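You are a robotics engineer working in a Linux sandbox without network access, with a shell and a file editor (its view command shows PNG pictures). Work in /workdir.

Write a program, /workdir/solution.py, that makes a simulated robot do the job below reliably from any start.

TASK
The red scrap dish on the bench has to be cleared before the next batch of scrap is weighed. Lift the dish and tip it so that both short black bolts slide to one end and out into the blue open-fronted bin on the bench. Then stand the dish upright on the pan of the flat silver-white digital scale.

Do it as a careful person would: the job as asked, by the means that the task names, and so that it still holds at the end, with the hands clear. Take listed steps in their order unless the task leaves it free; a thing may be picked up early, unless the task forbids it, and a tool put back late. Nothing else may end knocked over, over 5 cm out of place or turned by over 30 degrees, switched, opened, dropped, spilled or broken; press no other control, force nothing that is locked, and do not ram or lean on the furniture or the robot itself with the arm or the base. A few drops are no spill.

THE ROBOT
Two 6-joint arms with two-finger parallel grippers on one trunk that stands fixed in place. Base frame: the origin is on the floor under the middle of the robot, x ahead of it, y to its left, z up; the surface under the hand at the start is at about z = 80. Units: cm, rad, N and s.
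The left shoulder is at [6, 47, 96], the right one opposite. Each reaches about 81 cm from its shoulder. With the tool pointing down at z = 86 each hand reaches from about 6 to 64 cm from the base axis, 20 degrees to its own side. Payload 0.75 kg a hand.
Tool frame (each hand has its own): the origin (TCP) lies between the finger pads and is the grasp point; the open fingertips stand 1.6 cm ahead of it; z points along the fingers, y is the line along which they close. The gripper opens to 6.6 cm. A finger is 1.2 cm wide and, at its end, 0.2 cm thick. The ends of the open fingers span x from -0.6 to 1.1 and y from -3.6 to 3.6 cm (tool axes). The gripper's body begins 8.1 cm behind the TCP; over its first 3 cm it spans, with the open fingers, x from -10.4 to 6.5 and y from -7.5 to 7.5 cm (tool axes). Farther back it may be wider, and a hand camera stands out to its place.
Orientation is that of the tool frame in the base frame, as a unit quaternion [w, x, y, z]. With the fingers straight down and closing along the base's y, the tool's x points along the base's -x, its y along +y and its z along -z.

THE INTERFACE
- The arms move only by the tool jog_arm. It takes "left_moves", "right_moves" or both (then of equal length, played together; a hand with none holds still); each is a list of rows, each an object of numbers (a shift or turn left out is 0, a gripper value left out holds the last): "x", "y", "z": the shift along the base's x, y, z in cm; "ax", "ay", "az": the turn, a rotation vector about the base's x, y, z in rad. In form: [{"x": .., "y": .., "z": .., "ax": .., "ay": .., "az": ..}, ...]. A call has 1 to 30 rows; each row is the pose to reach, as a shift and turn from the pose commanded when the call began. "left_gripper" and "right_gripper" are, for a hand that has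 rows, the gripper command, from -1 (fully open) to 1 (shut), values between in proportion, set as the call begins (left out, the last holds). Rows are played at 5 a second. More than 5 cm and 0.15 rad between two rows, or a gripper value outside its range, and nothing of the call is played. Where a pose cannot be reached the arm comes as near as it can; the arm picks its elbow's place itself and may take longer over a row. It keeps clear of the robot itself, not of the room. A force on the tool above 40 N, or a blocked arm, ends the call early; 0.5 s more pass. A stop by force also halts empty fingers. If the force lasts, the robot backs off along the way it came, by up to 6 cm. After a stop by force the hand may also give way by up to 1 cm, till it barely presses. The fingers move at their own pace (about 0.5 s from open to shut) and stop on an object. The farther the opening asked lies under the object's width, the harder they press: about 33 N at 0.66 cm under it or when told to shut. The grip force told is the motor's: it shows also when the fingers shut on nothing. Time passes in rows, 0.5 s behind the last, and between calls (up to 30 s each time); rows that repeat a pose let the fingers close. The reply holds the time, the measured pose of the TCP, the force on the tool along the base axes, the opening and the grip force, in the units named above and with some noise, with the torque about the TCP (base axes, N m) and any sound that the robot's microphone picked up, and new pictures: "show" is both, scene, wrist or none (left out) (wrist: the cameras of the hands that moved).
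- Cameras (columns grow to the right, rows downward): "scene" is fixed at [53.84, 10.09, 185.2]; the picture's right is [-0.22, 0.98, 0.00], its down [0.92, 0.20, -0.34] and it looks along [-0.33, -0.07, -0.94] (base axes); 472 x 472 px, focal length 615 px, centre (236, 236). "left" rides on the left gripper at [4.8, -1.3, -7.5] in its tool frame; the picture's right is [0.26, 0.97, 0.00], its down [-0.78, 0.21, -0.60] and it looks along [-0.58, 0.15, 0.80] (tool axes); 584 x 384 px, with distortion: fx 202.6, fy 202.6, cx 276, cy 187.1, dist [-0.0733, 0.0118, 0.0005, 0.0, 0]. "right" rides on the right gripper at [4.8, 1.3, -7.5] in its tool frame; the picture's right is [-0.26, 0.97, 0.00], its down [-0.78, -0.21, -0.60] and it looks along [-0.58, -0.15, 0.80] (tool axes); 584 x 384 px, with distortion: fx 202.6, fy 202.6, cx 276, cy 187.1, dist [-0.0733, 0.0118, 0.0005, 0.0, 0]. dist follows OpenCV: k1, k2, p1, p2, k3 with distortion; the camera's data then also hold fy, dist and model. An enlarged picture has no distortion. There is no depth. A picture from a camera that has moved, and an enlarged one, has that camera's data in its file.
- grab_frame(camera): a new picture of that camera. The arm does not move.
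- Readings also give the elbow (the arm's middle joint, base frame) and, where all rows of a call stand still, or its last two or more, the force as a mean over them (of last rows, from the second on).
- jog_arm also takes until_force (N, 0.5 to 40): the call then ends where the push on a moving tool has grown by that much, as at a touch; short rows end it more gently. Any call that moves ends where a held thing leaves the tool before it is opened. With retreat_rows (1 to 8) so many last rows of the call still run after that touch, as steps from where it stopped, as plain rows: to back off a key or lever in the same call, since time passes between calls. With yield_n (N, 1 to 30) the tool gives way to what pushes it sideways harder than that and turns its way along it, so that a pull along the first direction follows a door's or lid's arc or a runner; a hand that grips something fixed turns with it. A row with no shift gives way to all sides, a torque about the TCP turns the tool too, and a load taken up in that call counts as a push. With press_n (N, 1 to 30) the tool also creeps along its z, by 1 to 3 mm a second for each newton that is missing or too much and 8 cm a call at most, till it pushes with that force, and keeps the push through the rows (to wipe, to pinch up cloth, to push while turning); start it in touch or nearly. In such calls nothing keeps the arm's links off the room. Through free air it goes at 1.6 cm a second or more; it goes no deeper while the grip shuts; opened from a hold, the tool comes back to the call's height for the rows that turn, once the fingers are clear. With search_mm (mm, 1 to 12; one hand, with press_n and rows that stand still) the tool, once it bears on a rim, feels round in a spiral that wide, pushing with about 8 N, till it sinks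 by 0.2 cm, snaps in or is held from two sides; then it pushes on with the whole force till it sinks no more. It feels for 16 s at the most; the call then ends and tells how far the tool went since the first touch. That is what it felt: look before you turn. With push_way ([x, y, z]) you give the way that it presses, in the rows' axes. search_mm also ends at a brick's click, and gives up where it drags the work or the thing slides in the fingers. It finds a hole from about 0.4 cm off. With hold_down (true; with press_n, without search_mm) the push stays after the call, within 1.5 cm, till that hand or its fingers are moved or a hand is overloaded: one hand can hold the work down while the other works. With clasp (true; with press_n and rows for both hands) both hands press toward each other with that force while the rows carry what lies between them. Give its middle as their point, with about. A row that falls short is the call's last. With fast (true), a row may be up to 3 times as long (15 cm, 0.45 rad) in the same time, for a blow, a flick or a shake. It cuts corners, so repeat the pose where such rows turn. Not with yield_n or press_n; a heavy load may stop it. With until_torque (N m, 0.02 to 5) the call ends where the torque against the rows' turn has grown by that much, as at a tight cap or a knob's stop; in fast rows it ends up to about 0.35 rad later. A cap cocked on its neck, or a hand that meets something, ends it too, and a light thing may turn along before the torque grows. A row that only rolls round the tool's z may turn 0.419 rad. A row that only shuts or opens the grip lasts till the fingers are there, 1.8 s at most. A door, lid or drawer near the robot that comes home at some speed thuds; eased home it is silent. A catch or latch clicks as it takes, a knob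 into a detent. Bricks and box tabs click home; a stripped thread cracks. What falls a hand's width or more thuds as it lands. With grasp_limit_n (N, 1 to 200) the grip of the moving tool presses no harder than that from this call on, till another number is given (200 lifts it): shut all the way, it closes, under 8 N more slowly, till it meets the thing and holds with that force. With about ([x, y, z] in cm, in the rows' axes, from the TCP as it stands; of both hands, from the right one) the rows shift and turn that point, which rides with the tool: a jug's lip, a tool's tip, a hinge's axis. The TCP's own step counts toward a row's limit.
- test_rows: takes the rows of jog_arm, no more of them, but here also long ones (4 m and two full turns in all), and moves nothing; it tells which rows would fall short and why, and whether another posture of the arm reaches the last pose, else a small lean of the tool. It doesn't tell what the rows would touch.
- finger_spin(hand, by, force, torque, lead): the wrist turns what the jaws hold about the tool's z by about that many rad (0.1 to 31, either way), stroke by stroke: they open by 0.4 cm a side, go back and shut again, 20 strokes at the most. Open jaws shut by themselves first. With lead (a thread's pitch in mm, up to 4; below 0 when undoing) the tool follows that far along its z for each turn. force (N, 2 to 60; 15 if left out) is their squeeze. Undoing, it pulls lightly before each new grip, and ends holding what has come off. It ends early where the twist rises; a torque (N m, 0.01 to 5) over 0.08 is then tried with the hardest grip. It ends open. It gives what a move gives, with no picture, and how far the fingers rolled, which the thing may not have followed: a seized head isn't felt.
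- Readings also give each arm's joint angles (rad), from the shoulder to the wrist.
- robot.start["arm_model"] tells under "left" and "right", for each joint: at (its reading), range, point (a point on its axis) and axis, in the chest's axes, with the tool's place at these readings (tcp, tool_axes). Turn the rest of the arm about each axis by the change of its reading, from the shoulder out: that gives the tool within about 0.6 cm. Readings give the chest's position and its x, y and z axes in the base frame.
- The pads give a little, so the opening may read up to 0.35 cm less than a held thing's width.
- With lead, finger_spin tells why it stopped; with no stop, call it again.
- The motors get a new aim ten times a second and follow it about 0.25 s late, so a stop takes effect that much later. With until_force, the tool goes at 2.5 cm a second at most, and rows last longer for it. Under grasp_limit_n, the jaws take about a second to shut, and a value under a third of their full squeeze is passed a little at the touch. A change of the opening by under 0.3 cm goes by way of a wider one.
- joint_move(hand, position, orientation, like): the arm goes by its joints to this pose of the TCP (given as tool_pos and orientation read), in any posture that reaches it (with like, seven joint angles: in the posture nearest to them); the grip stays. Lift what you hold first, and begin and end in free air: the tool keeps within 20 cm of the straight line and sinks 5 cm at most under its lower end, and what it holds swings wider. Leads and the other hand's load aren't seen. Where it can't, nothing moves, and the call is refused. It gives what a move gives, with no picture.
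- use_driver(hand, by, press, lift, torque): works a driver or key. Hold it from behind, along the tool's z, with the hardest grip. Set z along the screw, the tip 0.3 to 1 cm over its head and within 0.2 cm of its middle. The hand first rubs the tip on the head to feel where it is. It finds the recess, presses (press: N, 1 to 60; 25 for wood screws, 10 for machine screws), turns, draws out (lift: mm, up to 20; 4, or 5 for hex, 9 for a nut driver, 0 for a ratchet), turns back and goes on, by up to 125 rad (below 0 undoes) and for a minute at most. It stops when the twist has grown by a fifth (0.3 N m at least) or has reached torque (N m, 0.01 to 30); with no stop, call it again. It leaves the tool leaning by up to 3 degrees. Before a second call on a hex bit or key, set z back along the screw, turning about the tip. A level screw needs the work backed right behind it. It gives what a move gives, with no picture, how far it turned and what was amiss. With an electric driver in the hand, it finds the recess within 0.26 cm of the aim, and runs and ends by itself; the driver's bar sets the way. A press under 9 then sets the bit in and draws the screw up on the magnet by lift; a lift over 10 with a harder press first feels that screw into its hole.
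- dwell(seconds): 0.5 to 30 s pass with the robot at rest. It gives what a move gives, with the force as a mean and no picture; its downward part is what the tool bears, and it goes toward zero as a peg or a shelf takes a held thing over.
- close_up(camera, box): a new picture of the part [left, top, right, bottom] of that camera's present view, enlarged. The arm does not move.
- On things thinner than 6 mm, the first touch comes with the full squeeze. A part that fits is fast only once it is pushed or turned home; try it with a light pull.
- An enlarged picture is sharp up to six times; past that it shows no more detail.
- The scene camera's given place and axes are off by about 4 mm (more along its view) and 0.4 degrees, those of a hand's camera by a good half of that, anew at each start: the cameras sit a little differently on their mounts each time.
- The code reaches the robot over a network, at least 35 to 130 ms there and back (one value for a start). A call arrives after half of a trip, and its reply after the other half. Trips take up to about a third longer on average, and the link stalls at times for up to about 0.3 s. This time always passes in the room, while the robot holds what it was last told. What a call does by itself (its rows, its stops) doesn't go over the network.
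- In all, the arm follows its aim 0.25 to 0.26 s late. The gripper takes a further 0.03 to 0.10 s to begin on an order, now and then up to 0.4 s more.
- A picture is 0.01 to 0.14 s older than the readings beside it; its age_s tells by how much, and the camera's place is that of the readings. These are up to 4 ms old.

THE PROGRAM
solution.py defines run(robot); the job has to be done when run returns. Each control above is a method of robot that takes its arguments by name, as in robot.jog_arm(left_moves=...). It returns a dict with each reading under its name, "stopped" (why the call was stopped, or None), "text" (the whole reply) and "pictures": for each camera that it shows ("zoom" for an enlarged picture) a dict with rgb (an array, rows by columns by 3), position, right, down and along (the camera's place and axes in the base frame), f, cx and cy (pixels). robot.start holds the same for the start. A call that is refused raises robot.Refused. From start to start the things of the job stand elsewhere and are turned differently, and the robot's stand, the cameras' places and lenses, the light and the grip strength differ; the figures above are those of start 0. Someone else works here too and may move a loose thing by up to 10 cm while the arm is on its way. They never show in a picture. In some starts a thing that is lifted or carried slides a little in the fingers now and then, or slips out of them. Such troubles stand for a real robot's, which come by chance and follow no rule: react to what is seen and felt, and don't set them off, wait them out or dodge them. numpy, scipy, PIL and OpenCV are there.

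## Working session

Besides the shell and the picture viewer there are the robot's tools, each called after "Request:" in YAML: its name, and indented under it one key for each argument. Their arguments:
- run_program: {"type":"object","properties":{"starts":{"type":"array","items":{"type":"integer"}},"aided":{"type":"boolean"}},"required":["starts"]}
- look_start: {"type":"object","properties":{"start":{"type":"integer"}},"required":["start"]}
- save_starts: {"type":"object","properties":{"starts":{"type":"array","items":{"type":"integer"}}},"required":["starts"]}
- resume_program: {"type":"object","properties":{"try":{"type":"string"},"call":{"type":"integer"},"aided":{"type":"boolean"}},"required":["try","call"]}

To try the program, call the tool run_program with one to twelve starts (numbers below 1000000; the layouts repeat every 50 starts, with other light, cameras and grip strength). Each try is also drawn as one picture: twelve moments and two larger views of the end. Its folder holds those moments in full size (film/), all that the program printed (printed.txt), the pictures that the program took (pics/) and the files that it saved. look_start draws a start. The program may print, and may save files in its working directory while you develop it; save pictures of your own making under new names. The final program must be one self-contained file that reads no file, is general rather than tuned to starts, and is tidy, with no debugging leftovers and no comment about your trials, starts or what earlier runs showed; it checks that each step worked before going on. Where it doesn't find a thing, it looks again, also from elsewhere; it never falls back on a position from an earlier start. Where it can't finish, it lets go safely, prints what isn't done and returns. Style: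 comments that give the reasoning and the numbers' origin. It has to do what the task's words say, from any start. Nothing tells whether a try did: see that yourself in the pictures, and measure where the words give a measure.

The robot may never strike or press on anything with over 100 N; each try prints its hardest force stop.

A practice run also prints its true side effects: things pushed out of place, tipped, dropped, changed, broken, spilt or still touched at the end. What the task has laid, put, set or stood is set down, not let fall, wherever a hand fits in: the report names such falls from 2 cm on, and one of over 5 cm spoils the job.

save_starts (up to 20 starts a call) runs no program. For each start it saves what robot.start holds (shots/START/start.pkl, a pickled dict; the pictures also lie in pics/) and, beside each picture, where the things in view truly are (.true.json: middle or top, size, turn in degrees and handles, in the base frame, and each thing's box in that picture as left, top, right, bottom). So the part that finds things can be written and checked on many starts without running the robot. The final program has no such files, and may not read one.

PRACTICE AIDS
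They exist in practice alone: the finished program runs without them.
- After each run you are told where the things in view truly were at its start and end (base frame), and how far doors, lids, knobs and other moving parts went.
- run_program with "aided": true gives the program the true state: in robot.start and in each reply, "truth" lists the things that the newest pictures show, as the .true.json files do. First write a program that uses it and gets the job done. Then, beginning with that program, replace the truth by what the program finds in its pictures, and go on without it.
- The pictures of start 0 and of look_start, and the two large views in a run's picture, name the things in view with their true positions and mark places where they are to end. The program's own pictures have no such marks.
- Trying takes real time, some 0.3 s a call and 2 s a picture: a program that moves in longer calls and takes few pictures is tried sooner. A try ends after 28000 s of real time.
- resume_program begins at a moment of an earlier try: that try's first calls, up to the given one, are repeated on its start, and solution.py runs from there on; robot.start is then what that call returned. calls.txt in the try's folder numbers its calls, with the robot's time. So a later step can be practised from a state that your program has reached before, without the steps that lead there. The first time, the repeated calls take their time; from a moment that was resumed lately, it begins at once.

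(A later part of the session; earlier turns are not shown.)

```bash
cd /workdir && cat src/b_vision.py
```

```text
# ---------------------------------------------------------------- seeing

class View:
    """A picture with its camera. `hidden` lists convex point sets that block the view."""

    def __init__(self, picture, hidden=(), slack=0.0):
        self.rgb = cv2.GaussianBlur(picture["rgb"].astype(np.float32), (0, 0), 0.7)
        axes = np.c_[picture["right"], picture["down"], picture["along"]]
        self.T = pose(picture["position"], Rotation.from_matrix(axes).as_matrix())
        self.K = np.array([[picture["f"], 0, picture["cx"]],
                           [0, picture.get("fy", picture["f"]), picture["cy"]], [0, 0, 1.0]])
        self.dist = np.array(picture.get("dist", np.zeros(5)), float)
        self.size = np.array(self.rgb.shape[1::-1])
        self.hidden, self.slack = hidden, slack

    def flatten(self, points):
        """Base-frame points on the ideal image plane at distance 1."""
        seen = (np.asarray(points) - self.T[:3, 3]) @ self.T[:3, :3]
        return seen[..., :2] / np.maximum(seen[..., 2:], 0.3)

    def pixels(self, points):
        flat = self.flatten(points)
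        r2 = np.minimum((flat ** 2).sum(-1, keepdims=True), 5)    # the lens model's range
        flat = flat * (1 + self.dist[0] * r2 + self.dist[1] * r2 ** 2)
        return flat * self.K.diagonal()[:2] + self.K[:2, 2]

    def undistort(self, pixels):
        pixels = np.asarray(pixels, float).reshape(-1, 1, 2)
        return cv2.undistortPointsIter(pixels, self.K, self.dist, None, None, (3, 20, 1e-6))[:, 0]

    def on_plane(self, pixels, z):
        flat = self.undistort(pixels)
        rays = np.c_[flat, np.ones(len(flat))] @ self.T[:3, :3].T
        return self.T[:3, 3] + rays * (z - self.T[2, 3]) / np.minimum(rays[:, 2:], -1e-3)

    def distance(self, point):
        return norm(point - self.T[:3, 3])

    def sample(self, image, points):
        """The image's values where a 2-D array of base-frame points is seen."""
        return cv2.remap(image, self.pixels(points).astype(np.float32), None, cv2.INTER_LINEAR,
                         borderMode=cv2.BORDER_REPLICATE)

    def clear(self, pixels):
        """Which pixels lie within the picture and are not covered by the robot."""
        flat, covered = self.undistort(pixels), np.zeros(len(pixels), bool)
        for part in self.hidden:
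            covered |= outside(self.flatten(part), flat) < self.slack
        return ((pixels > 2) & (pixels < self.size - 3)).all(1) & ~(covered & self.opaque(pixels))

    def opaque(self, pixels):
        return True

    def excess(self, channel):
        """How far one colour stands out over the others, in grey levels."""
        return self.rgb[..., channel] - np.delete(self.rgb, channel, -1).max(-1)

    def tint(self, channel):
        """The same as a share of the brightness; the 15 calms the grain in the dark."""
        return self.excess(channel) / (self.rgb[..., channel] + 15)


class HandView(View):
    """The fingers are so near the lens that its mount's play shifts them by 30 pixels.
    So they are given a wide outline, of which only the dark grey part counts as finger."""

    def opaque(self, pixels):
        dark = (self.rgb.max(-1) < 130) & (self.excess(0) < RED_DISH.excess)
        columns, rows = np.clip(pixels, 0, self.size - 1).astype(int).T
        return cv2.dilate(dark.astype(np.uint8), np.ones((7, 7), np.uint8))[rows, columns] > 0


@dataclass(frozen=True)
class Thing:
    name: str
    shape: np.ndarray
    channel: int
    tint: float       # halfway between the grey bench (under 0.1) and the thing's palest wall
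    excess: float     # more than its reflection on the fingers (25 for the dish) shows
    area: tuple       # least and most cm^2 that it covers, seen from above


RED_DISH = Thing("dish", DISH, 0, 0.24, 38, (22, 140))
BLUE_BIN = Thing("bin", BIN, 2, 0.20, 8, (70, 400))


def patches(view, thing):
    """Outlines (in pixels) of the patches of the thing's colour, largest first."""
    mask = (view.tint(thing.channel) > thing.tint) & (view.excess(thing.channel) > thing.excess)
    mask = cv2.morphologyEx(mask.astype(np.uint8), cv2.MORPH_OPEN, np.ones((2, 2), np.uint8))
    found = cv2.findContours(mask, cv2.RETR_EXTERNAL, cv2.CHAIN_APPROX_NONE)[0]
    found = sorted((c for c in found if len(c) > 30), key=cv2.contourArea, reverse=True)
    return [c[:, 0].astype(float) for c in found[:8]]


def fit_outline(view, thing, outline, guess, spread):
    """The pose near `guess` whose silhouette fits the outline, and the share of it that does.

    `spread` tells how far the guess may be off along and about the thing's own x, y and z.
    """
    step = np.roll(outline, -3, 0) - np.roll(outline, 3, 0)
    outward = np.c_[-step[:, 1], step[:, 0]] / (norm(step, axis=1, keepdims=True) + 1e-9)
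    edge = (outline + 0.4 * outward)[::max(1, len(outline) // 200)]    # contours run inside
    flat, true_edge = view.undistort(edge), view.clear(edge)
    if true_edge.sum() < 20:
        return guess, 0.0
    distance = view.distance(guess[:3, 3])
    grain = max(0.05, 0.7 * distance / view.K[0, 0])

    def moved(change):
        return guess @ pose(change[:3], turn(change[3:]))

    def gaps(change):
        return outside(view.flatten(apply(moved(change), thing.shape)), flat) * distance

    def misfit(change, scale):
        # Whatever covers the thing draws its outline inward, never outward: so points far
        # inside are forgiven and points outside are not.
        gap = gaps(change) / scale
        cost = np.where(gap > 0, 2 * np.sqrt(1 + gap ** 2) - 2, np.log1p(gap ** 2) * true_edge)
        return np.r_[np.sign(gap) * np.sqrt(cost), 2 * change / spread]

    change = np.zeros(6)
    for scale in (6 * grain, grain):
        change = least_squares(misfit, change, x_scale=[1, 1, 1, 0.2, 0.2, 0.2],
                               args=(scale,), max_nfev=25, ftol=1e-4).x
    gap = gaps(change)
    counted = true_edge | (gap > 3 * grain)
    return moved(change), float(np.mean(np.abs(gap[counted]) < 3 * grain))


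STANDING = (5.0, 5.0, 0.05, 0.005, 0.005, 0.5)    # level on its support, place and yaw open
HAND_EYE = (4.0, 4.0, 4.0, 0.15, 0.15, 0.3)       # what a hand camera's read pose may be off
PINCHED = (1.0, 0.15, 0.6, 0.03, 0.2, 0.03)       # a pinched wall can only slide in its plane
IN_AIR = (3.0, 3.0, 3.0, 0.1, 0.1, 0.1)


def find_standing(view, thing, support=BENCH, spread=STANDING):
    """Search a whole picture for a thing that stands level; gives its pose and the fit's share."""
    best, best_share = None, 0.0
    height = thing.shape[:, 2].max()
    for outline in patches(view, thing):
        ground = view.on_plane(outline, support + height / 2)[:, :2].astype(np.float32)
        (x, y), sides, angle = cv2.minAreaRect(ground)
        if not thing.area[0] < sides[0] * sides[1] < thing.area[1]:
            continue
        for quarter in range(4 if thing is BLUE_BIN else 2):
            guess = level(x, y, support, (angle + 90 * quarter) * DEG)
            T, share = fit_outline(view, thing, outline, guess, spread)
            if share > best_share:
                best, best_share = T, share
    return best, best_share


def track(view, thing, guess, spread):
    """Fit a thing that should be near `guess`; gives its pose and the fit's share."""
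    shape = view.flatten(apply(guess, thing.shape))
    for outline in patches(view, thing):
        flat = view.undistort(outline)
        if np.median(outside(shape, flat)) * view.distance(guess[:3, 3]) < 3:
            # Bays in the outline are highlights, bolts or the robot, never the thing's edge.
            return fit_outline(view, thing, outline[outside(flat, flat) * view.K[0, 0] > -4],
                               guess, spread)
    return guess, 0.0


class ScaleFinder:
    """The scale has the bench's own grey, so it is known by its edge and its dark button."""

    def __init__(self, view):
        self.view = view
        self.grey = np.log(view.rgb.mean(-1) + 10)
        # Edge points with their normals, 16 to a side, short of the rounded corners.
        run, points, normals = np.linspace(-1, 1, 16)[:, None], [], []
        half = np.array(SCALE_SIZE) / 2
        for out, along in ((X, Y), (-X, Y), (Y, X), (-Y, X)):
            points.append(out * half + run * along * (half - SCALE_CORNER) + Z * SCALE_SIZE[2])
            normals.append(np.tile(out, (16, 1)))
        self.points, self.normals = np.vstack(points), np.vstack(normals)

    def greys(self, states, points):
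        """Log brightness at points of the scale, for rows of its x, y and yaw."""
        placed = points.reshape(-1, 3) @ spin(Z, states[:, 2]).transpose(0, 2, 1)
        placed += np.c_[states[:, :2], np.full(len(states), BENCH)][:, None]
        return self.view.sample(self.grey, placed).reshape(len(states), *points.shape[:-1])

    def contrast(self, states, inward):
        """For each edge point, the range of log brightness over these distances inward."""
        points = self.points - np.asarray(inward)[:, None, None] * self.normals
        return np.ptp(self.greys(states, points), axis=1)

    def button(self, states):
        """How much darker the button's place is than its surround (0 to 1)."""
        angle = np.linspace(0, 2 * np.pi, 12, endpoint=False)
        circle = np.c_[np.cos(angle), np.sin(angle), 0 * angle]
        spot, surround = np.median(
            self.greys(states, BUTTON + np.array([0.65 * circle, 1.6 * circle])), axis=2).T
        return np.clip((surround - spot) / 0.4, 0, 1)

    def plain(self, T):
        """The share of the uncovered pan that is evenly light."""
        points = apply(T, corners(np.linspace(-7, 7, 8), np.linspace(-4, 9, 8), SCALE_SIZE[2:]))
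        grey = self.view.sample(self.grey, points[None])[0]
        grey = grey[self.view.clear(self.view.pixels(points))]
        if len(grey) < 8:
            return 1.0
        return float(np.mean(grey > max(np.percentile(grey, 80) - 0.5, np.log(90))))

    def refine(self, T):
        """The best pose near T and its score: 0.8 to 1 for the scale, up to 0.67 for others."""
        visible = self.view.clear(self.view.pixels(apply(T, np.vstack([self.points, BUTTON]))))
        edge_visible, button_visible = visible[:-1], visible[-1]
        if min(edge_visible[:32].sum(), edge_visible[32:].sum()) < 8:
            return T, 0.0

        state, steps = np.array([T[0, 3], T[1, 3], yaw_of(T)]), np.arange(-4, 5)
        for step, reach in ((0.4, 0.5), (0.1, 0.35)):
            states = state + step * corners(steps, steps, steps[1:-1] / 14)    # 14 cm to a corner
            # A line all round (the bench's grain makes 0.03), none just inside, and the button.
            line = np.minimum(self.contrast(states, np.linspace(-reach, reach, 5)) / 0.12, 1)
            clutter = np.minimum(self.contrast(states, (0.8, 1.3)) / 0.25, 1)
            button = self.button(states) if button_visible else 0.7
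            scores = (line - clutter)[:, edge_visible].mean(1) + 0.3 * (button - 1)
            state = states[np.argsort(scores)[-5:]].mean(0)
        T = level(state[0], state[1], BENCH, state[2])
        return T, scores.max() * self.plain(T)

    def search(self):
        """The best pose and its score, from a plan view of all that is within reach."""
        cell, margin = 0.4, 36    # the margin, in cells, holds the scale's half diagonal
        xs, ys = np.arange(5, 80, cell), np.arange(-75, 75, cell)
        ground = corners(xs, ys, (BENCH + SCALE_SIZE[2],)).reshape(len(xs), len(ys), 3)
        slope = np.dstack(np.gradient(self.view.sample(self.grey, ground)))
        visible = self.view.clear(self.view.pixels(ground.reshape(-1, 3))).reshape(len(xs), -1)
        busy = np.minimum(norm(slope, axis=-1) / 0.06, 1) * visible
        inside = corners(np.linspace(-7, 7, 6), np.linspace(-5, 7, 6), (0,))

        def mean_at(image, offsets):
            rows, columns = np.array(image.shape) - 2 * margin
            cells = np.round(offsets[:, :2] / cell).astype(int) + margin
            return sum(image[i:i + rows, j:j + columns] for i, j in cells) / len(cells)

        tried = []
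        for yaw in np.arange(0, 180, 3) * DEG:
            axes = turn(Z * yaw)
            lead = np.abs(slope @ axes[:2, 0]) - np.abs(slope @ axes[:2, 1])
            match = -mean_at(busy, inside @ axes.T)
            for sign, points in ((1, self.points[:32]), (-1, self.points[32:])):
                line = cv2.dilate(np.clip(sign * lead / 0.04, 0, 1), np.ones((3, 3), np.uint8))
                match = match + mean_at(np.where(visible, line, 0.4), points @ axes.T) / 2
            peaks = (match == cv2.dilate(match, np.ones((7, 7), np.uint8))) & (match > 0.3)
            tried += [(match[i, j], xs[i + margin], ys[j + margin], yaw)
                      for i, j in np.argwhere(peaks)]
        picked = []
        for _, x, y, yaw in sorted(tried, reverse=True):
            if len(picked) < 6 and all(np.hypot(x - a, y - b) > 1.5 for a, b, _ in picked):
                picked.append((x, y, yaw))
        found = [self.refine(level(x, y, BENCH, yaw + flip))
                 for x, y, yaw in picked for flip in (0, np.pi)]
        found = [(T, score) for T, score in found
                 if self.view.clear(self.view.pixels(apply(T, self.points))).mean() > 0.6]
        return max(found, key=lambda entry: entry[1], default=(None, 0.0))


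def within(view, *shapes):
    """Mask of the uncovered pixels that lie inside the outlines of all these convex shapes."""
    mask = np.ones(view.rgb.shape[:2], bool)
    for shape in shapes:
        hull = cv2.convexHull(np.round(view.pixels(shape)).astype(np.int32))
        mask &= cv2.fillConvexPoly(np.zeros(mask.shape, np.uint8), hull, 1) > 0
    if mask.any():
        mask[mask] = view.clear(np.argwhere(mask)[:, ::-1])
    return mask


def disc(diameter):
    size = max(3, int(diameter) | 1)
    return cv2.getStructuringElement(cv2.MORPH_ELLIPSE, (size, size))


def bolts_in(view, mask, middle):
    """Places of the bolts that a mask shows near the point `middle`, and at its height.

    A bolt covers 2.5 to 3.2 cm^2 whichever way it lies; a patch of over 4.2 is two bolts.
    """
    per_cm = view.K[0, 0] / ((middle - view.T[:3, 3]) @ view.T[:3, 2])
    mask = cv2.morphologyEx(mask.astype(np.uint8), cv2.MORPH_CLOSE, disc(0.3 * per_cm))
    mask = cv2.morphologyEx(mask, cv2.MORPH_OPEN, disc(0.5 * per_cm))
    _, _, stats, centres = cv2.connectedComponentsWithStats(mask)
    places = []
    for area, centre in zip(stats[1:, cv2.CC_STAT_AREA] / per_cm ** 2, centres[1:]):
        if 0.6 < area < 9:
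            places += [view.on_plane(centre, middle[2])[0]] * (2 if area > 4.2 else 1)
    return places


def bolts_in_dish(view, dish):
    """Within the rim, all that is not red is a bolt."""
    mask = within(view, apply(dish, ring(4.7, 3.7, 0.8, 3.0))) & (view.tint(0) < 0.14)
    return bolts_in(view, mask, apply(dish, Z * 1.6))


def bolts_in_bin(view, bin_pose):
    """The glossy floor has grey parts, so a bolt is what is much darker than its surround."""
    middle = apply(bin_pose, Z * 1.2)
    per_cm = view.K[0, 0] / view.distance(middle)
    blue = view.rgb[..., 2] + 10
    size = int(3 * per_cm) | 1
    surround = cv2.morphologyEx(blue, cv2.MORPH_CLOSE, np.ones((size, size), np.uint8))
    floor = apply(bin_pose, corners((-5.3, 5.3), (-6.2, 8.0), (0.3, 1.5)))
    mask = within(view, floor) & (blue < 0.68 * surround) & (view.tint(2) < 0.3)
    return bolts_in(view, mask, middle)
```

```bash
cd /workdir && cat src/c_arm.py && cat src/d_plan.py
```

```text
# ---------------------------------------------------------------- moving

FULL_OPENING = 6.6
WALL_OPENING = 2.4    # 1 cm of play on each side of the wall, and room beside the bolts


class Arm:
    """One arm: its kinematics, its readings and its moves.

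    The joints have friction, so the tool rests up to 0.5 cm above its aim after going down
    and 1.7 cm below it after going up. Rows count from the aim, which is therefore tracked.
    """

    def __init__(self, robot, side):
        self.robot, self.side, self.reading = robot, side, robot.start
        model = robot.start["arm_model"][side]
        _, self.shoulder, _, elbow, _, wrist, _ = (np.array(model["point"])
                                                   + robot.start["chest position"])
        self.upper, self.fore = norm(elbow - self.shoulder), norm(wrist - elbow)
        self.hand = norm(np.subtract(model["tcp"], model["point"][5]))
        # The upper arm is cranked: it leans this much more than its joint reads.
        lean_axis = np.array(model["axis"][1])
        self.crank = np.arctan2(np.cross(Z, elbow - self.shoulder) @ lean_axis,
                                (elbow - self.shoulder)[2]) - model["at"][1]
        self.sense = np.sign(model["axis"][0][2])    # the arms' yaw and roll joints are mirrored
        self.limits = np.delete(model["range"], 2, axis=0)    # the third joint is a dummy
        self.aim = self.tool
        self.grasp = None    # the tool's pose in the frame of the dish that it holds
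        # At rest the hand hangs over the robot's own stand, out of the scene camera's way.
        self.rest = pose((17, 24 * np.sign(self.shoulder[1]), 112), turn(Y * np.pi))

    @property
    def tool(self):
        quaternion = np.roll(self.reading[self.side + "_orientation"], -1)
        return pose(self.reading[self.side + "_tool_pos"],
                    Rotation.from_quat(quaternion).as_matrix())

    @property
    def opening(self):
        return self.reading[self.side + "_gripper_width"]

    @property
    def upthrust(self):
        """Upward force on the tool; the joints' friction alone makes -10 to 10 N of it."""
        return self.reading[self.side + "_contact_force"][2]

    @property
    def dish(self):
        return self.tool @ inv(self.grasp)

    @property
    def holding(self):
        """Shut on the dish's wall the jaws read about 0.2 cm, on nothing 0.01."""
        return 0.07 < self.opening < 1.9 and self.reading[self.side + "_gripper_force"] > 5

    def forward(self, joints):
        """Tool poses for rows of joint angles."""
        yaw, lift, bend, roll, pitch, twist = np.asarray(joints).T
        base = spin(Z, self.sense * yaw)
        forearm = base @ spin(Y, lift + bend)
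        axes = forearm @ spin(Z, self.sense * roll) @ spin(Y, pitch) @ spin(Z, self.sense * twist)
        places = (self.shoulder + self.upper * (base @ spin(Y, lift + self.crank))[:, :, 2]
                  + self.fore * forearm[:, :, 2] + self.hand * axes[:, :, 2])
        return [pose(*entry) for entry in zip(places, axes)]

    def inverse(self, poses):
        """Joint angles (elbow up, wrist bent down) and the reach to spare, for tool poses."""
        poses = np.asarray(poses)
        wrist = poses[:, :3, 3] - self.hand * poses[:, :3, 2] - self.shoulder
        span = norm(wrist, axis=1)

        def angle_at(near, far):
            return np.arccos(np.clip((near ** 2 + span ** 2 - far ** 2) / (2 * near * span), -1, 1))

        yaw = np.arctan2(wrist[:, 1], wrist[:, 0])
        slant = np.arccos(wrist[:, 2] / span)
        lift = slant - angle_at(self.upper, self.fore) - self.crank
        forearm = slant + angle_at(self.fore, self.upper)
        M = (spin(Z, yaw) @ spin(Y, forearm)).transpose(0, 2, 1) @ poses[:, :3, :3]
        joints = np.c_[self.sense * yaw, lift, forearm - lift,
                       self.sense * np.arctan2(M[:, 1, 2], M[:, 0, 2]),
                       np.arccos(np.clip(M[:, 2, 2], -1, 1)),
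                       self.sense * np.arctan2(M[:, 2, 1], -M[:, 2, 0])]
        return joints, self.upper + self.fore - span

    def leeway(self, path):
        """How far (rad) a path stays from joint limits, full stretch and a straight wrist."""
        joints, spare = self.inverse(path)
        if len(path) > 1 and np.abs(np.diff(joints, axis=0)).max() > 0.7:
            return -1.0    # a joint would have to jump
        return min((joints - self.limits[:, 0]).min(), (self.limits[:, 1] - joints).min(),
                   joints[:, 4].min() - 0.2, spare.min() / 15)

    def swing(self, start, end):
        """A path on which all joints turn evenly; good for an empty hand in free air."""
        a, b = self.inverse([start, end])[0]
        count = 2 + int(np.abs(b - a).max() / 0.08)
        return self.forward(np.linspace(a, b, count)[1:-1].reshape(-1, 6)) + [end] \
            if count > 2 else [end]

    def parts(self):
        """The arm's convex parts in the base frame, fingers first."""
        tool = self.tool
        wrist, elbow = apply(tool, -Z * self.hand), np.array(self.reading[self.side + "_elbow"])
        cube = corners((-4, 4), (-4, 4), (-4, 4))
        return ([apply(tool, part) for part in hand_parts(self.opening)]
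                + [np.vstack([cube + elbow, cube + other]) for other in (wrist, self.shoulder)])

    def follow(self, path, pace=3.0, turn_pace=0.12, opening=None, **stops):
        """Move the aim through the poses, by at most `pace` cm and `turn_pace` rad a row."""
        path = [self.aim] + list(path)
        costs = [max(1e-6, *np.divide(apart(a, b), (pace, turn_pace)))
                 for a, b in zip(path, path[1:])]
        marks = np.r_[0, np.cumsum(costs)]
        stations = np.linspace(0, marks[-1], int(np.ceil(marks[-1])) + 1)[1:]
        at = np.interp(stations, marks, np.arange(len(path)))
        legs = np.minimum(at.astype(int), len(costs) - 1)
        rows = [blend(path[leg], path[leg + 1], share) for leg, share in zip(legs, at - legs)]
        for first in range(0, len(rows), 30):
            self.jog(rows[first:first + 30], opening, **stops)
        if apart(self.tool, self.aim)[0] > 4:
            self.aim = self.tool
            raise Setback(f"the {self.side} hand did not get where it was sent")

    def jog(self, poses, opening=None, **stops):
        moves = [dict(zip(("x", "y", "z", "ax", "ay", "az"),
                          map(float, np.r_[T[:3, 3] - self.aim[:3, 3],
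                                           rotvec(T[:3, :3] @ self.aim[:3, :3].T)])))
                 for T in poses]
        order = {self.side + "_moves": moves, **stops}
        if opening is not None:
            order[self.side + "_gripper"] = 1 - 2 * opening / FULL_OPENING
        try:
            self.reading = self.robot.jog_arm(**order)
        except self.robot.Refused as refusal:
            raise Setback(f"a move was refused: {refusal}") from refusal
        self.aim = poses[-1]
        if self.reading["stopped"]:
            self.aim = self.tool
            raise Setback(f"the {self.side} arm stopped: {self.reading['stopped']}")

    def grip(self, opening):
        """Set the jaws; five rows cover their 0.5 s of travel and a late start."""
        self.jog([self.aim] * 5, opening)

    def nudge(self, target, **manner):
        """Shift the aim by what the measured pose lacks, so that friction's offset is kept."""
        tool = self.tool
        self.follow([pose(self.aim[:3, 3] + target[:3, 3] - tool[:3, 3],
                          target[:3, :3] @ tool[:3, :3].T @ self.aim[:3, :3])], **manner)


# ---------------------------------------------------------------- planning

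MARGIN = 1.3          # least gap to anything: the readings are off by about 1 cm
CARRY_MARGIN = 3.6    # the same, plus 1.7 cm that a rising arm lags and 0.6 for the dish's sag
HOVER = 3.3           # over the grasp: the fingertips are then 1.2 cm above the rim
STAGE = 8.0           # over the grasp: the hand's camera has the whole dish in view
LAST_LOOK = 70 * DEG  # the end wall still holds the bolts safely
FULL_TIP = 125 * DEG  # 90 degrees bring the end wall level, and steel slides off it at 20 more


def hand_points():
    """Points along all edges of the hand, and how much of the margin each may use up."""
    points, allowance = [], []
    for index, part in enumerate(hand_parts(WALL_OPENING)):
        pairs = np.array([(a, b) for i, a in enumerate(part) for b in part[:i]])
        shares = np.linspace(0, 1, 7)[:, None, None]
        dense = (pairs[:, 0] * shares + pairs[:, 1] * (1 - shares)).reshape(-1, 3)
        dense = np.vstack([part, dense[np.unique(np.round(dense / 2), axis=0,
                                                 return_index=True)[1]]])
        points.append(dense)
        # The fingertips are guided by the hand's camera, so they may come 1 cm nearer.
        allowance.append(np.full(len(dense), 1.0 if index in (0, 2) else 0.0))
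    return np.vstack(points), np.concatenate(allowance)


HAND_POINTS, HAND_ALLOWANCE = hand_points()
DISH_POINTS = np.vstack([ring(5, 4, 1.1, 0), ring(5, 4, 1.1, 3),
                         corners((-2.5, 0, 2.5), (-4, 0, 4), (0, 3)), corners((-5, 5), (0,), (0, 3))])


@dataclass
class World:
    """What was last seen. `back` is the x at which the working strip of the bench ends."""
    dish: np.ndarray = None
    bin: np.ndarray = None
    scale: np.ndarray = None
    back: float = None

    def gaps(self, points, support=True):
        """Distance of points from the bin and the surroundings and, if asked, what lies below."""
        x, y, z = np.moveaxis(points, -1, 0)
        gaps = [box_gap(points, self.bin, BIN_SIZE),
                np.maximum(x - 22, z - 84),                                  # the robot's stand
                np.maximum(np.hypot(x - 6, np.abs(y) - 47) - 11, z - 101),   # the arms' bases
                # Behind the strip stand fixtures as high as the bin, and then tall tools.
                np.maximum(self.back + 4 - x, z - 88), self.back + 11 - x]
        if support:
            gaps += [z - BENCH, box_gap(points, self.scale, SCALE_SIZE)]
        return np.min(gaps, axis=0)

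    def hand_gap(self, path):
        return (self.gaps(swept(path, HAND_POINTS)) + HAND_ALLOWANCE).min()

    def dish_gap(self, path, support=True):
        return self.gaps(swept(path, DISH_POINTS), support).min()


def swept(path, points):
    path = np.asarray(path)
    return points @ path[:, :3, :3].transpose(0, 2, 1) + path[:, None, :3, 3]


def pinch(end, side, along, lean):
    """The tool's pose in the dish's frame for a pinch on a long wall.

    The fingers lean toward the pouring end (`end` is its sign on the dish's x), with the
    camera on that side. The lean is taken off the angle that the wrist must turn through
    to tip the dish, and it lengthens the reach. The fingertips stay 0.5 cm off the floor.
    """
    z = X * end * np.sin(lean) - Z * np.cos(lean)
    x = X * end * np.cos(lean) + Z * np.sin(lean)
    return pose((end * along, side * (DISH_SIZE[1] - DISH_WALL) / 2, DISH_FLOOR + 2.2),
                np.c_[x, np.cross(z, x), z])


def pouring_end(grasp):
    """The end of the dish on the camera's side of the hand."""
    return 1 if grasp[0, 0] > 0 else -1


def can_hold(world, arm, dish, grasp):
    """Whether the arm can go straight down to this grasp and up again."""
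    path = [raised(dish @ grasp, height) for height in (STAGE, HOVER, 0)]
    return arm.leeway(path) > 0.1 and world.hand_gap(path) > MARGIN


def grasps(world, arm, dish, bolts=()):
    """The pinches that the arm can take, with their costs, best first."""
    bolts = apply(inv(dish), np.reshape(bolts, (-1, 3)))
    found = []
    for end, side, along, lean in product((1, -1), (1, -1), (-1.5, 0.0, 1.5), (30, 20, 10, 0)):
        grasp = pinch(end, side, along, lean * DEG)
        if can_hold(world, arm, dish, grasp):
            # The inner finger needs a patch of 3.2 x 2.2 cm along the wall, free of bolts.
            crowding = max((min(2.5 - abs(x - grasp[0, 3]), 3.1 - abs(y - grasp[1, 3]))
                            for x, y, _ in bolts), default=0.0)
            ease = min(arm.leeway([dish @ grasp]), 0.3)
            found.append((3 * max(crowding, 0) + 0.3 * along - 0.05 * lean - 2 * ease, grasp))
    return sorted(found, key=lambda entry: entry[0])


def carry_path(world, arm, grasp, start, end):
    """Tool poses that take the level dish from pose to pose as low as is safe, or None."""
    turning = wrap(yaw_of(end) - yaw_of(start))
    turns = [turning] + ([turning - np.sign(turning) * 2 * np.pi] if abs(turning) > 1 else [])
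    shares = np.linspace(0, 1, 31)
    lowest = BENCH + CARRY_MARGIN + 0.1
    # The turn may come late or early, and the way may bow toward the arm's shoulder:
    # either keeps the wrist within reach while it swings round the dish.
    for bow, height, whole_turn, (begin, finish) in product(
            (0, 6, 12), (lowest, lowest + SCALE_SIZE[2], lowest + BIN_SIZE[2]), turns,
            ((0, 1), (0.4, 1), (0, 0.6))):
        height = max(height, end[2, 3])
        places = start[:2, 3] + np.outer(shares, end[:2, 3] - start[:2, 3])
        inward = arm.shoulder[:2] - places
        places += bow * np.sin(np.pi * shares)[:, None] * inward / norm(inward, axis=1)[:, None]
        yaws = yaw_of(start) + whole_turn * np.clip((shares - begin) / (finish - begin), 0, 1)
        across = [level(*place, height, yaw) for place, yaw in zip(places, yaws)]
        path = [T @ grasp for T in across + [end]]
        if (arm.leeway(path) > 0.06 and world.hand_gap(path) > MARGIN
                and world.dish_gap(across[2:-2]) > CARRY_MARGIN):
            return path
    return None


def tipping_path(world, grasp, heading, lip_height, angles):
    """Dish poses that tip it about its lip, which stays over one spot in the bin."""
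    end = pouring_end(grasp)
    # The spot lies 1.8 cm behind the middle, away from the low front; the bolts leave the
    # lip with a little speed and land about 1 cm beyond it.
    lip = apply(world.bin, Y * 1.8) - turn(Z * heading) @ X
    poses = []
    for angle in angles:
        # Until the dish is on end its bottom edge hangs under the lip, and the arm lags.
        lip[2] = lip_height + max(np.cos(angle), 0) * (DISH_SIZE[2] + CARRY_MARGIN - MARGIN)
        axes = turn(Z * heading) @ turn(Y * angle) @ turn(Z * (0 if end > 0 else np.pi))
        poses.append(pose(lip - axes @ (end * DISH_SIZE[0] / 2, 0, DISH_SIZE[2]), axes))
    return poses


@dataclass
class Pour:
    cost: float
    way_there: list    # tool poses
    tipping: list      # tool poses at TIP_ANGLES


TIP_ANGLES = np.linspace(0, FULL_TIP, 26)


def plan_pour(world, arm, grasp, start):
    """The heading that lets the lip stay lowest with room for the wrist, or None."""
    options = []
    for heading in np.arange(0, 360, 10) * DEG:
        for extra in (0.3, 1.0, 2.0, 3.5, 5.0, 7.0):
            dishes = tipping_path(world, grasp, heading, BENCH + BIN_SIZE[2] + MARGIN + extra,
                                  TIP_ANGLES)
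            path = [T @ grasp for T in dishes]
            leeway = arm.leeway(path)
            if leeway < -0.3:
                break
            gap = world.hand_gap(path[::-5]) if leeway > 0.08 else 0.0
            if gap > MARGIN + 0.3:
                options.append((extra - 0.7 * min(gap, 4) - 6 * min(leeway, 0.3), dishes[0], path))
                if gap > 4:
                    break
    for cost, first, path in sorted(options, key=lambda entry: entry[0])[:25]:
        way_there = carry_path(world, arm, grasp, start, first)
        if way_there:
            return Pour(cost, way_there, path)
    return None


def grasp_for_pouring(world, arm, dish, bolts):
    """The pinch that suits both the bolts' places and the pour, or None."""
    tried, options = [], []
    for cost, grasp in grasps(world, arm, dish, bolts):
        # The two best for each wall and end are enough to choose from.
        kind = (pouring_end(grasp), grasp[1, 3] > 0)
        if tried.count(kind) < 2:
            tried.append(kind)
            pour = plan_pour(world, arm, grasp, dish)
            if pour:
                options.append((cost + pour.cost, grasp))
    return min(options, key=lambda entry: entry[0])[1] if options else None


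def plan_set_down(world, arm, grasp, start, spots):
    """The first of the spots on which the arm can stand the dish, and the way there; or None."""
    for spot in spots:
        if can_hold(world, arm, spot, grasp):
            path = carry_path(world, arm, grasp, start, raised(spot, CARRY_MARGIN + 0.1))
            if path:
                return spot, path
    return None


def pan_spots(world, arm, grasp, start):
    """The middle of the pan with the dish turned this way or that, the easiest first."""
    spots = [level(*apply(world.scale, PAN), yaw_of(world.scale) + yaw * DEG)
             for yaw in range(0, 360, 30)]
    return sorted(spots, key=lambda T: apart(T, start)[1] - 10 * min(arm.leeway([T @ grasp]), 0.3))


def grasp_for_weighing(world, arm, dish):
    """A pinch with which the arm can take the dish to the pan, or None."""
    for _, grasp in grasps(world, arm, dish):
        if plan_set_down(world, arm, grasp, dish, pan_spots(world, arm, grasp, dish)):
            return grasp
    return None


def bench_spots(world):
    """Free places for the dish between the two arms, the most open and central first."""
    found = []
    for behind, y, yaw in product((12, 14, 10, 16), range(-14, 15, 2), (90, 270, 60, 120, 240, 300)):
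        # The strip is 23 cm deep, so these places lie well within the bench's front edge.
        spot = level(world.back - behind, y, BENCH, yaw * DEG)
        points = apply(spot, DISH_POINTS)
        gap = min(box_gap(points, world.bin, BIN_SIZE).min(),
                  box_gap(points, world.scale, SCALE_SIZE).min())
        if gap > 3:
            found.append((0.15 * abs(y) + 0.1 * abs(behind - 13) + 0.02 * abs(yaw % 180 - 90)
                          - 0.5 * min(gap, 7), spot))
    return [spot for _, spot in sorted(found, key=lambda entry: entry[0])]


def free_path(world, arm, start, end):
    """A way for the empty hand that keeps above both of its ends and clear of everything."""
    def gap(path):
        dip = min(T[2, 3] for T in path) - min(start[2, 3], end[2, 3])
        return min(world.hand_gap(path), 5 + dip) if arm.leeway(path) > 0 else 0.0

    ways = []
    for height in (0, 6, 12):
        first, last = (raised(T, height if T[2, 3] < 105 else 0) for T in (start, end))
        ways.append([first] + arm.swing(first, last) + [end])
    return max(ways, key=lambda path: min(gap(path), 4))
```

```bash
cd /workdir && cat src/e_job.py && cat dev/hook.py && cat dev/lg.sh dev/util.py && ls runs dev
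```

```text
# ---------------------------------------------------------------- the job

GOOD_FIT = 0.6       # share of an outline that must fit; the right thing gives 0.75 to 1
GOOD_SCALE = 0.7
ROUNDS = 12          # the plain case takes three


class Job:
    def __init__(self, robot):
        self.robot = robot
        self.arms = [Arm(robot, side) for side in ("left", "right")]
        self.world = World()
        self.bolts = []    # places of the bolts that lie in the dish

    # ---- looking

    def scene(self, covered_by=()):
        hidden = [part for arm in self.arms for part in arm.parts()] + list(covered_by)
        # The slack is 1.7 cm at the arms' distance: so far may they be from their readings.
        return View(self.robot.grab_frame(camera="scene")["pictures"]["scene"], hidden, 0.02)

    def close_up(self, view, point, radius):
        middle, reach = view.pixels(point), radius * view.K[0, 0] / view.distance(point)
        middle = np.clip(middle, reach, view.size - 1 - reach)
        reply = self.robot.close_up(camera="scene",
                                    box=[int(v) for v in np.r_[middle - reach, middle + reach]])
        return View(reply["pictures"]["zoom"], view.hidden, view.slack)

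    def hand_view(self, arm):
        picture = self.robot.grab_frame(camera=arm.side)["pictures"][arm.side]
        return HandView(picture, arm.parts()[:4], 0.1)

    def survey(self):
        world, view = self.world, self.scene()
        found = {"dish": find_standing(view, RED_DISH), "bin": find_standing(view, BLUE_BIN)}
        for name, (T, score) in found.items():
            if score < GOOD_FIT:
                raise Setback(f"the {name} was not found")
            setattr(world, name, T)
        view.hidden.append(apply(world.dish, DISH))
        T, score = ScaleFinder(view).search()
        view.hidden.pop()
        if score < GOOD_SCALE:
            raise Setback("the scale was not found")
        world.scale = T
        if world.back is None:
            world.back = apply(world.scale, ring(8.5, 11, SCALE_CORNER, 0))[:, 0].max()
        if box_gap(world.dish[:3, 3], world.scale, SCALE_SIZE) <= 0:
            world.dish = track(view, RED_DISH, raised(world.dish, SCALE_SIZE[2]), STANDING)[0]
        self.bolts = bolts_in_dish(self.close_up(view, world.dish[:3, 3], 9), world.dish)
        return view

    def dish_from_hand(self, arm, guess, spread=HAND_EYE):
        """The dish as the hand's camera sees it. The error of the hand's read pose is in this
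        result too, so the two cancel when the hand is sent by it."""
        dish, share = track(self.hand_view(arm), RED_DISH, guess, spread)
        if share < GOOD_FIT:
            raise Setback("the dish is not where it was")
        return dish

    def check_hold(self, arm):
        """Measure anew how the dish sits in the fingers, as it may have slid."""
        if not arm.holding:
            raise Setback("the dish is not in the fingers")
        arm.grasp = inv(self.dish_from_hand(arm, arm.dish, PINCHED)) @ arm.tool

    def bin_moved(self, arm):
        """Look at the bin past the held dish; gives whether it moved, and the view."""
        view = self.scene([apply(arm.dish, DISH)])
        T, share = track(view, BLUE_BIN, self.world.bin, STANDING)
        if share < GOOD_FIT:
            T, share = find_standing(view, BLUE_BIN)
        if share < GOOD_FIT:
            raise Setback("the bin is not where it was")
        moved = max(np.divide(apart(T, self.world.bin), (1.0, 8 * DEG))) > 1
        if moved:
            self.world.bin = T
        return moved, view

    def scale_moved(self, arm):
        finder = ScaleFinder(self.scene([apply(arm.dish, DISH)]))
        T, score = finder.refine(self.world.scale)
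        if score < GOOD_SCALE:
            T, score = finder.search()
        if score < GOOD_SCALE:
            raise Setback("the scale is not where it was")
        moved = max(np.divide(apart(T, self.world.scale), (1.2, 8 * DEG))) > 1
        if moved:
            self.world.scale = T
        return moved

    # ---- handling the dish

    def take(self, arm, grasp):
        """Go down over the wall by the hand's camera, pinch it and lift the dish."""
        world, dish = self.world, self.world.dish
        arm.follow(free_path(world, arm, arm.aim, raised(dish @ grasp, STAGE)), opening=WALL_OPENING)
        for attempt in range(7):
            dish = self.dish_from_hand(arm, dish)
            if apart(dish, world.dish)[0] > 3.5:
                raise Setback("the dish has been moved")
            hover = dish @ raised(grasp, HOVER)
            off = apply(inv(dish), arm.tool[:3, 3]) - apply(inv(dish), hover[:3, 3])
            if norm(off[:2]) < 0.35 and off[2] < 0.6 and apart(arm.tool, hover)[1] < 3 * DEG:
                break
            # The first step stops 1.5 cm short, since going up again would turn the friction.
            arm.nudge(raised(hover, 1.5) if attempt == 0 else hover, pace=1.5)
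        else:
            raise Setback("the hand could not be lined up with the dish")
        seat = raised(arm.tool, -HOVER - off[2])
        for _ in range(3):
            if arm.tool[2, 3] - seat[2, 3] > 0.2:
                arm.nudge(seat, pace=0.7)
        seen = inv(self.dish_from_hand(arm, dish)) @ arm.tool
        if abs(seen[1, 3] - grasp[1, 3]) > 0.9 or apart(seen, grasp)[0] > 1.5:
            raise Setback("the fingers are not astride the wall")
        arm.grip(0)
        if not arm.holding:
            raise Setback("the fingers missed the wall")
        arm.grasp = grasp
        arm.follow([raised(arm.aim, CARRY_MARGIN + 0.7)], pace=1.0)
        self.check_hold(arm)

    def lower(self, arm, spot):
        """Go down in small steps until the support bears the dish; then let go."""
        lowest, free = (spot @ arm.grasp)[2, 3] - 3.0, None
        while arm.upthrust < (15 if free is None else free) + 5:
            height = arm.tool[2, 3]
            if height < lowest:
                raise Setback("nothing was felt under the dish")
            arm.jog([raised(arm.aim, -0.4)])
            # Friction reads like a touch until the arm slides; from then on it is steady.
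            if free is None and height - arm.tool[2, 3] > 0.25:
                free = arm.upthrust
        arm.jog([raised(arm.aim, 0.6)])    # takes the push off, so that the fingers do not sink
        arm.grip(WALL_OPENING)
        arm.grasp = None
        self.world.dish = spot

    def put_on_bench(self, arm, suits=lambda spot: True):
        spots = (spot for spot in bench_spots(self.world)
                 if can_hold(self.world, arm, spot, arm.grasp) and suits(spot))
        plan = plan_set_down(self.world, arm, arm.grasp, arm.dish, spots)
        if plan is None:
            raise Setback("there is no place to stand the dish")
        arm.follow(plan[1], pace=2.0)
        self.lower(arm, plan[0])

    def put_on_scale(self, arm):
        """Stand the held dish on the pan; gives False if this arm does not reach it."""
        world = self.world
        for _ in range(3):
            plan = plan_set_down(world, arm, arm.grasp, arm.dish,
                                 pan_spots(world, arm, arm.grasp, arm.dish))
            if plan is None:
                return False
            arm.follow(plan[1], pace=2.0)
            self.check_hold(arm)
            if not self.scale_moved(arm):
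                self.lower(arm, plan[0])
                return True
        raise Setback("the scale keeps being moved")

    def pour(self, arm):
        world = self.world
        self.bin_moved(arm)
        plan = plan_pour(world, arm, arm.grasp, arm.dish)
        if plan is None:
            raise Setback("the bin cannot be reached with this hold")
        arm.follow(plan.way_there, pace=2.0)
        self.check_hold(arm)
        if self.bin_moved(arm)[0]:
            raise Setback("the bin has been moved")
        last_look = np.searchsorted(TIP_ANGLES, LAST_LOOK - 1e-6)
        arm.follow(plan.tipping[:last_look + 1], turn_pace=0.08)
        moved, view = self.bin_moved(arm)
        if not moved:
            # The same picture shows the bin and the dish, so the camera's error cancels.
            view.hidden = view.hidden[:-1]
            seen, share = track(view, RED_DISH, arm.dish, IN_AIR)
            lip = (pouring_end(arm.grasp) * DISH_SIZE[0] / 2, 0, DISH_SIZE[2])
            miss = apply(plan.tipping[last_look] @ inv(arm.grasp), lip) - apply(seen, lip)
            shift = pose(np.clip(miss, -2.5, 2.5) * (1, 1, 0) * (share > GOOD_FIT))
            rest = [shift @ T for T in plan.tipping[last_look:]]
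            arm.follow(rest, pace=1.0, turn_pace=0.04)
            arm.jog([arm.aim] * 5)
            arm.follow(rest[::-1])
        arm.follow(plan.tipping[last_look::-1])
        self.check_hold(arm)
        if moved:
            raise Setback("the bin has been moved")

    def clear_hands(self):
        """Stand down what a hand still holds, and bring both hands to rest."""
        for arm in self.arms:
            if arm.grasp is not None and arm.holding:
                self.put_on_bench(arm)
            arm.grasp = None
            if apart(arm.aim, arm.rest)[0] < 1:
                continue
            if self.world.back is None:
                arm.follow(arm.swing(arm.aim, arm.rest))
                continue
            if arm.opening < WALL_OPENING - 0.3:
                arm.grip(WALL_OPENING)
            if arm.tool[2, 3] < BENCH + STAGE + 2:
                arm.follow([raised(arm.aim, STAGE)], pace=1.5)
            arm.follow(free_path(self.world, arm, arm.aim, arm.rest))

    # ---- the steps

    def hand_over(self, grasp_for):
        """Move the dish to where the other arm can go on with it."""
        world = self.world
        for arm, other in (self.arms, self.arms[::-1]):
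            for _, grasp in grasps(world, arm, world.dish, self.bolts)[:1]:
                self.take(arm, grasp)
                return self.put_on_bench(arm, lambda spot: grasp_for(other, spot) is not None)
        raise Setback("neither arm can take hold of the dish")

    def empty_dish(self):
        world = self.world
        for arm, other in (self.arms, self.arms[::-1]):
            grasp = grasp_for_pouring(world, arm, world.dish, self.bolts)
            if grasp is not None:
                self.take(arm, grasp)
                self.pour(arm)
                return self.put_on_bench(
                    arm, lambda spot: grasp_for_weighing(world, other, spot) is not None)
        self.hand_over(lambda arm, spot: grasp_for_pouring(world, arm, spot, ()))

    def weigh_dish(self):
        world = self.world
        for arm in self.arms[::-1]:
            grasp = grasp_for_weighing(world, arm, world.dish)
            if grasp is not None:
                self.take(arm, grasp)
                if not self.put_on_scale(arm):
                    raise Setback("the scale is out of this arm's reach")
                return
        self.hand_over(lambda arm, spot: grasp_for_weighing(world, arm, spot))

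    def on_pan(self):
        return norm(apply(inv(self.world.scale), self.world.dish[:3, 3])[:2] - PAN[:2]) < 2.5

    def round(self):
        """Do the next thing that is undone; gives True if there is none."""
        self.clear_hands()
        view = self.survey()
        in_bin = bolts_in_bin(self.close_up(view, self.world.bin[:3, 3], 12), self.world.bin)
        if self.bolts:
            self.empty_dish()
        elif not self.on_pan():
            self.weigh_dish()
        else:
            return True
        return False


def run(robot):
    job = Job(robot)
    for _ in range(ROUNDS):
        try:
            if job.round():
                print("Done: the bolts are in the bin and the dish stands on the scale.")
                return
        except Setback as setback:
            print(f"Setback: {setback}.")
    print("Not done.")


# ======== dev hook
import time as _time, pickle as _pickle
_run = run
_LOG = []
def _say(*a):
    _LOG.append(' '.join(str(x) for x in a))
def _r(v, n=1): return np.round(np.asarray(v, float), n).tolist()
class _Spy:
    def __init__(self, robot):
        self._robot = robot; self.start = robot.start; self.Refused = robot.Refused; self.n = 0; self.last = {}; self.note(robot.start)
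    def note(self, r):
        for t in r.get('truth', []) or []:
            if t['name'] in ('scrap dish', 'reject bin', 'digital scale'):
                self.last[t['name']] = t
        self.bolts = [t for t in r.get('truth', []) or [] if t['name'] == 'short reject bolt'] or getattr(self, 'bolts', [])
    def __getattr__(self, name):
        f = getattr(self._robot, name)
        def call(**k):
            r = f(**k); self.n += 1; self.note(r)
            if name == 'jog_arm':
                s = 'left' if 'left_moves' in k else 'right'
                _say('   ', self.n, s[0], len(k[s + '_moves']), 't', r.get('clock'), r[s + '_tool_pos'], 'F', r[s + '_contact_force'], 'q', _r(np.array(r[s + '_joint angles'])[4:], 2), 'w', r[s + '_gripper_width'], r[s + '_gripper_force'], r['stopped'] or '', [l for l in r['text'].split('\n') if 'heard' in l] or '')
            elif name in ('grab_frame', 'close_up'):
                _say('   ', self.n, name, k.get('camera'), self.state())
            return r
        return call
    def state(self):
        return ' '.join(f"{n.split()[1]}{_r(t['centre'])}y{t['yaw']:.0f}t{t['tilt']:.0f}" for n, t in self.last.items()) + ' b' + str([_r(b['centre']) for b in self.bolts])
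def _wrap(owner, name, show):
    f = owner[name] if isinstance(owner, dict) else getattr(owner, name)
    def g(*a, **k):
        t0 = _time.process_time()
        if show is None: _say('>', name, *[x.side for x in a if isinstance(x, Arm)])
        r = f(*a, **k)
        if show: _say('  =', name, show(r, a), '%.1fs' % (_time.process_time() - t0))
        return r
    if isinstance(owner, dict): owner[name] = g
    else: setattr(owner, name, g)
def _P(T): return None if T is None else f"{_r(T[:3, 3])}y{np.degrees(yaw_of(T)):.0f}t{np.degrees(tilt_of(T)):.0f}"
def _G(G): return None if G is None else f"{_r(G[:3, 3])} lean {np.degrees(np.arctan2(G[0, 2], -G[2, 2])):.0f} roll {np.degrees(np.arcsin(G[1, 2])):.0f} twist {np.degrees(np.arcsin(G[1, 0])):.0f}"
for _n in ('round', 'take', 'pour', 'lower', 'put_on_bench', 'put_on_scale', 'hand_over', 'look_round', 'fetch_bolt', 'right_dish'):
    if hasattr(Job, _n): _wrap(Job, _n, None)
_wrap(globals(), 'track', lambda r, a: f"{a[1].name} {_P(r[0])} {r[1]:.2f}")
_wrap(globals(), 'find_standing', lambda r, a: f"{a[1].name} {_P(r[0])} {r[1]:.2f}")
_wrap(globals(), 'bolts_in_dish', lambda r, a: _r(r))
_wrap(globals(), 'bolts_in_bin', lambda r, a: _r(r))
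_wrap(globals(), 'grasp_for_pouring', lambda r, a: _G(r))
_wrap(globals(), 'grasp_for_weighing', lambda r, a: _G(r))
_wrap(ScaleFinder, 'search', lambda r, a: f"{_P(r[0])} {r[1]:.2f}")
_wrap(Job, 'scale_moved', lambda r, a: r)
_wrap(Job, 'check_hold', lambda r, a: _G(a[1].grasp))
_Si = Setback.__init__
def _init(self, *a): _say('!!!', *a); _Si(self, *a)
Setback.__init__ = _init
_JOGS = []
_jog = Arm.jog
def _jog2(self, poses, *a, **k):
    q = lambda: np.delete(self.reading[self.side + '_joint angles'], 2)
    q0, aim0 = q(), self.aim
    _jog(self, poses, *a, **k)
    if self.grasp is not None and tilt_of(self.dish) > 1.0 and 'truth' in self.robot.start:
        self.robot.note(self.robot._robot.grab_frame(camera='scene')); L = self.robot.last
        if 'reject bin' in L:
            B = level(*L['reject bin']['centre'][:2], 80, L['reject bin']['yaw'] * DEG); e = pouring_end(self.grasp)
            lip = np.array(L['scrap dish']['centre']) + self.dish[:3, :3] @ (5 * e, 0, 1.5)
            w = apply(inv(B), lip); rd = apply(inv(B), apply(self.dish, (5 * e, 0, 3))); am = apply(inv(B), apply(self.aim @ inv(self.grasp), (5 * e, 0, 3)))
            _say('LIP tilt', round(np.degrees(tilt_of(self.dish))), L['scrap dish']['tilt'], 'true', _r(w), 'read', _r(rd), 'aim', _r(am), 'axis', _r(B[:3, :3].T @ self.dish[:3, 1], 2), 'bolts', [_r(apply(inv(B), b['centre'])) for b in self.robot.bolts])
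    _JOGS.append(dict(side=self.side, q0=q0, q1=q(), cmd=self.inverse([aim0] + list(poses))[0], tool=self.tool, aim=self.aim, qt=self.inverse([self.tool])[0][0], F=self.reading[self.side + '_contact_force']))
Arm.jog = _jog2
def run(robot):
    spy = _Spy(robot)
    try: _run(spy)
    finally:
        _say('END', spy.state())
        _pickle.dump(_JOGS, open('jogs.pkl', 'wb'))
        open('log.txt', 'w').write('\n'.join(_LOG) + '\n')
#!/bin/bash
# lg.sh RUN [from] [to] : compact log
sed -n "${2:-1},${3:-999}p" /workdir/runs/$1/log.txt | sed -E 's/grab_frame //; s/close_up scene.*/zoom/; s/; the commanded pose.*//; s/ 0\.[0-9]s$//' | awk '{ if (match($0,/bin\[[^]]*\]y[-0-9]*t[0-9]* scale\[[^]]*\]y[-0-9]*t[0-9]*/)) { s=substr($0,RSTART,RLENGTH); if (s==last) $0=substr($0,1,RSTART-1) substr($0,RSTART+RLENGTH); last=s } ; if (match($0,/ b\[.*\]$/)) { s=substr($0,RSTART,RLENGTH); if (s==lb) $0=substr($0,1,RSTART-1); lb=s }; print }' | sed -E 's/, /,/g; s/^ +/ /' | cut -c1-${W:-170}
import json,cv2,numpy as np,pickle,glob,os
np.set_printoptions(precision=2,suppress=True,linewidth=160)
def load(path):
    p=json.load(open(path[:-4]+'.json'))
    p={k:(np.array(v) if isinstance(v,list) else v) for k,v in p.items()}
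    p['rgb']=cv2.imread(path)[...,::-1].copy()
    return p
def start(i): return pickle.load(open(f'/workdir/shots/{i}/start.pkl','rb'))
def truth(i):
    t={}
    for c in ['scene','left','right']:
        for th in json.load(open(f'/workdir/shots/{i}/pics/000_{c}.true.json'))['things']: t[th['name']]=th
    return t
dev:
exp1.py
exp2.py
exp3.py
fr.py
geo.py
hook.py
kin.py
lg.sh
lib0.py
lib1.py
m.png
mont.py
t1.py
t10.py
t11.py
t12.py
t13.py
t14.py
t15.py
t2.py
t3.py
t4.py
t5.py
t6.py
t7.py
t8.py
t9.py
tab.py
util.py

runs:
002_start1
003_start0
004_start0
005_start0
006_start1
006_start2
007_start1
007_start13
007_start18
007_start19
007_start4
007_start6
007_start7
007_start9
008_start0
008_start1
009_start0
009_start1
010_start2
010_start3
010_start4
010_start5
010_start6
010_start7
010_start8
010_start9
011_start10
011_start11
011_start12
011_start13
011_start14
011_start15
011_start16
011_start17
011_start18
011_start19
```

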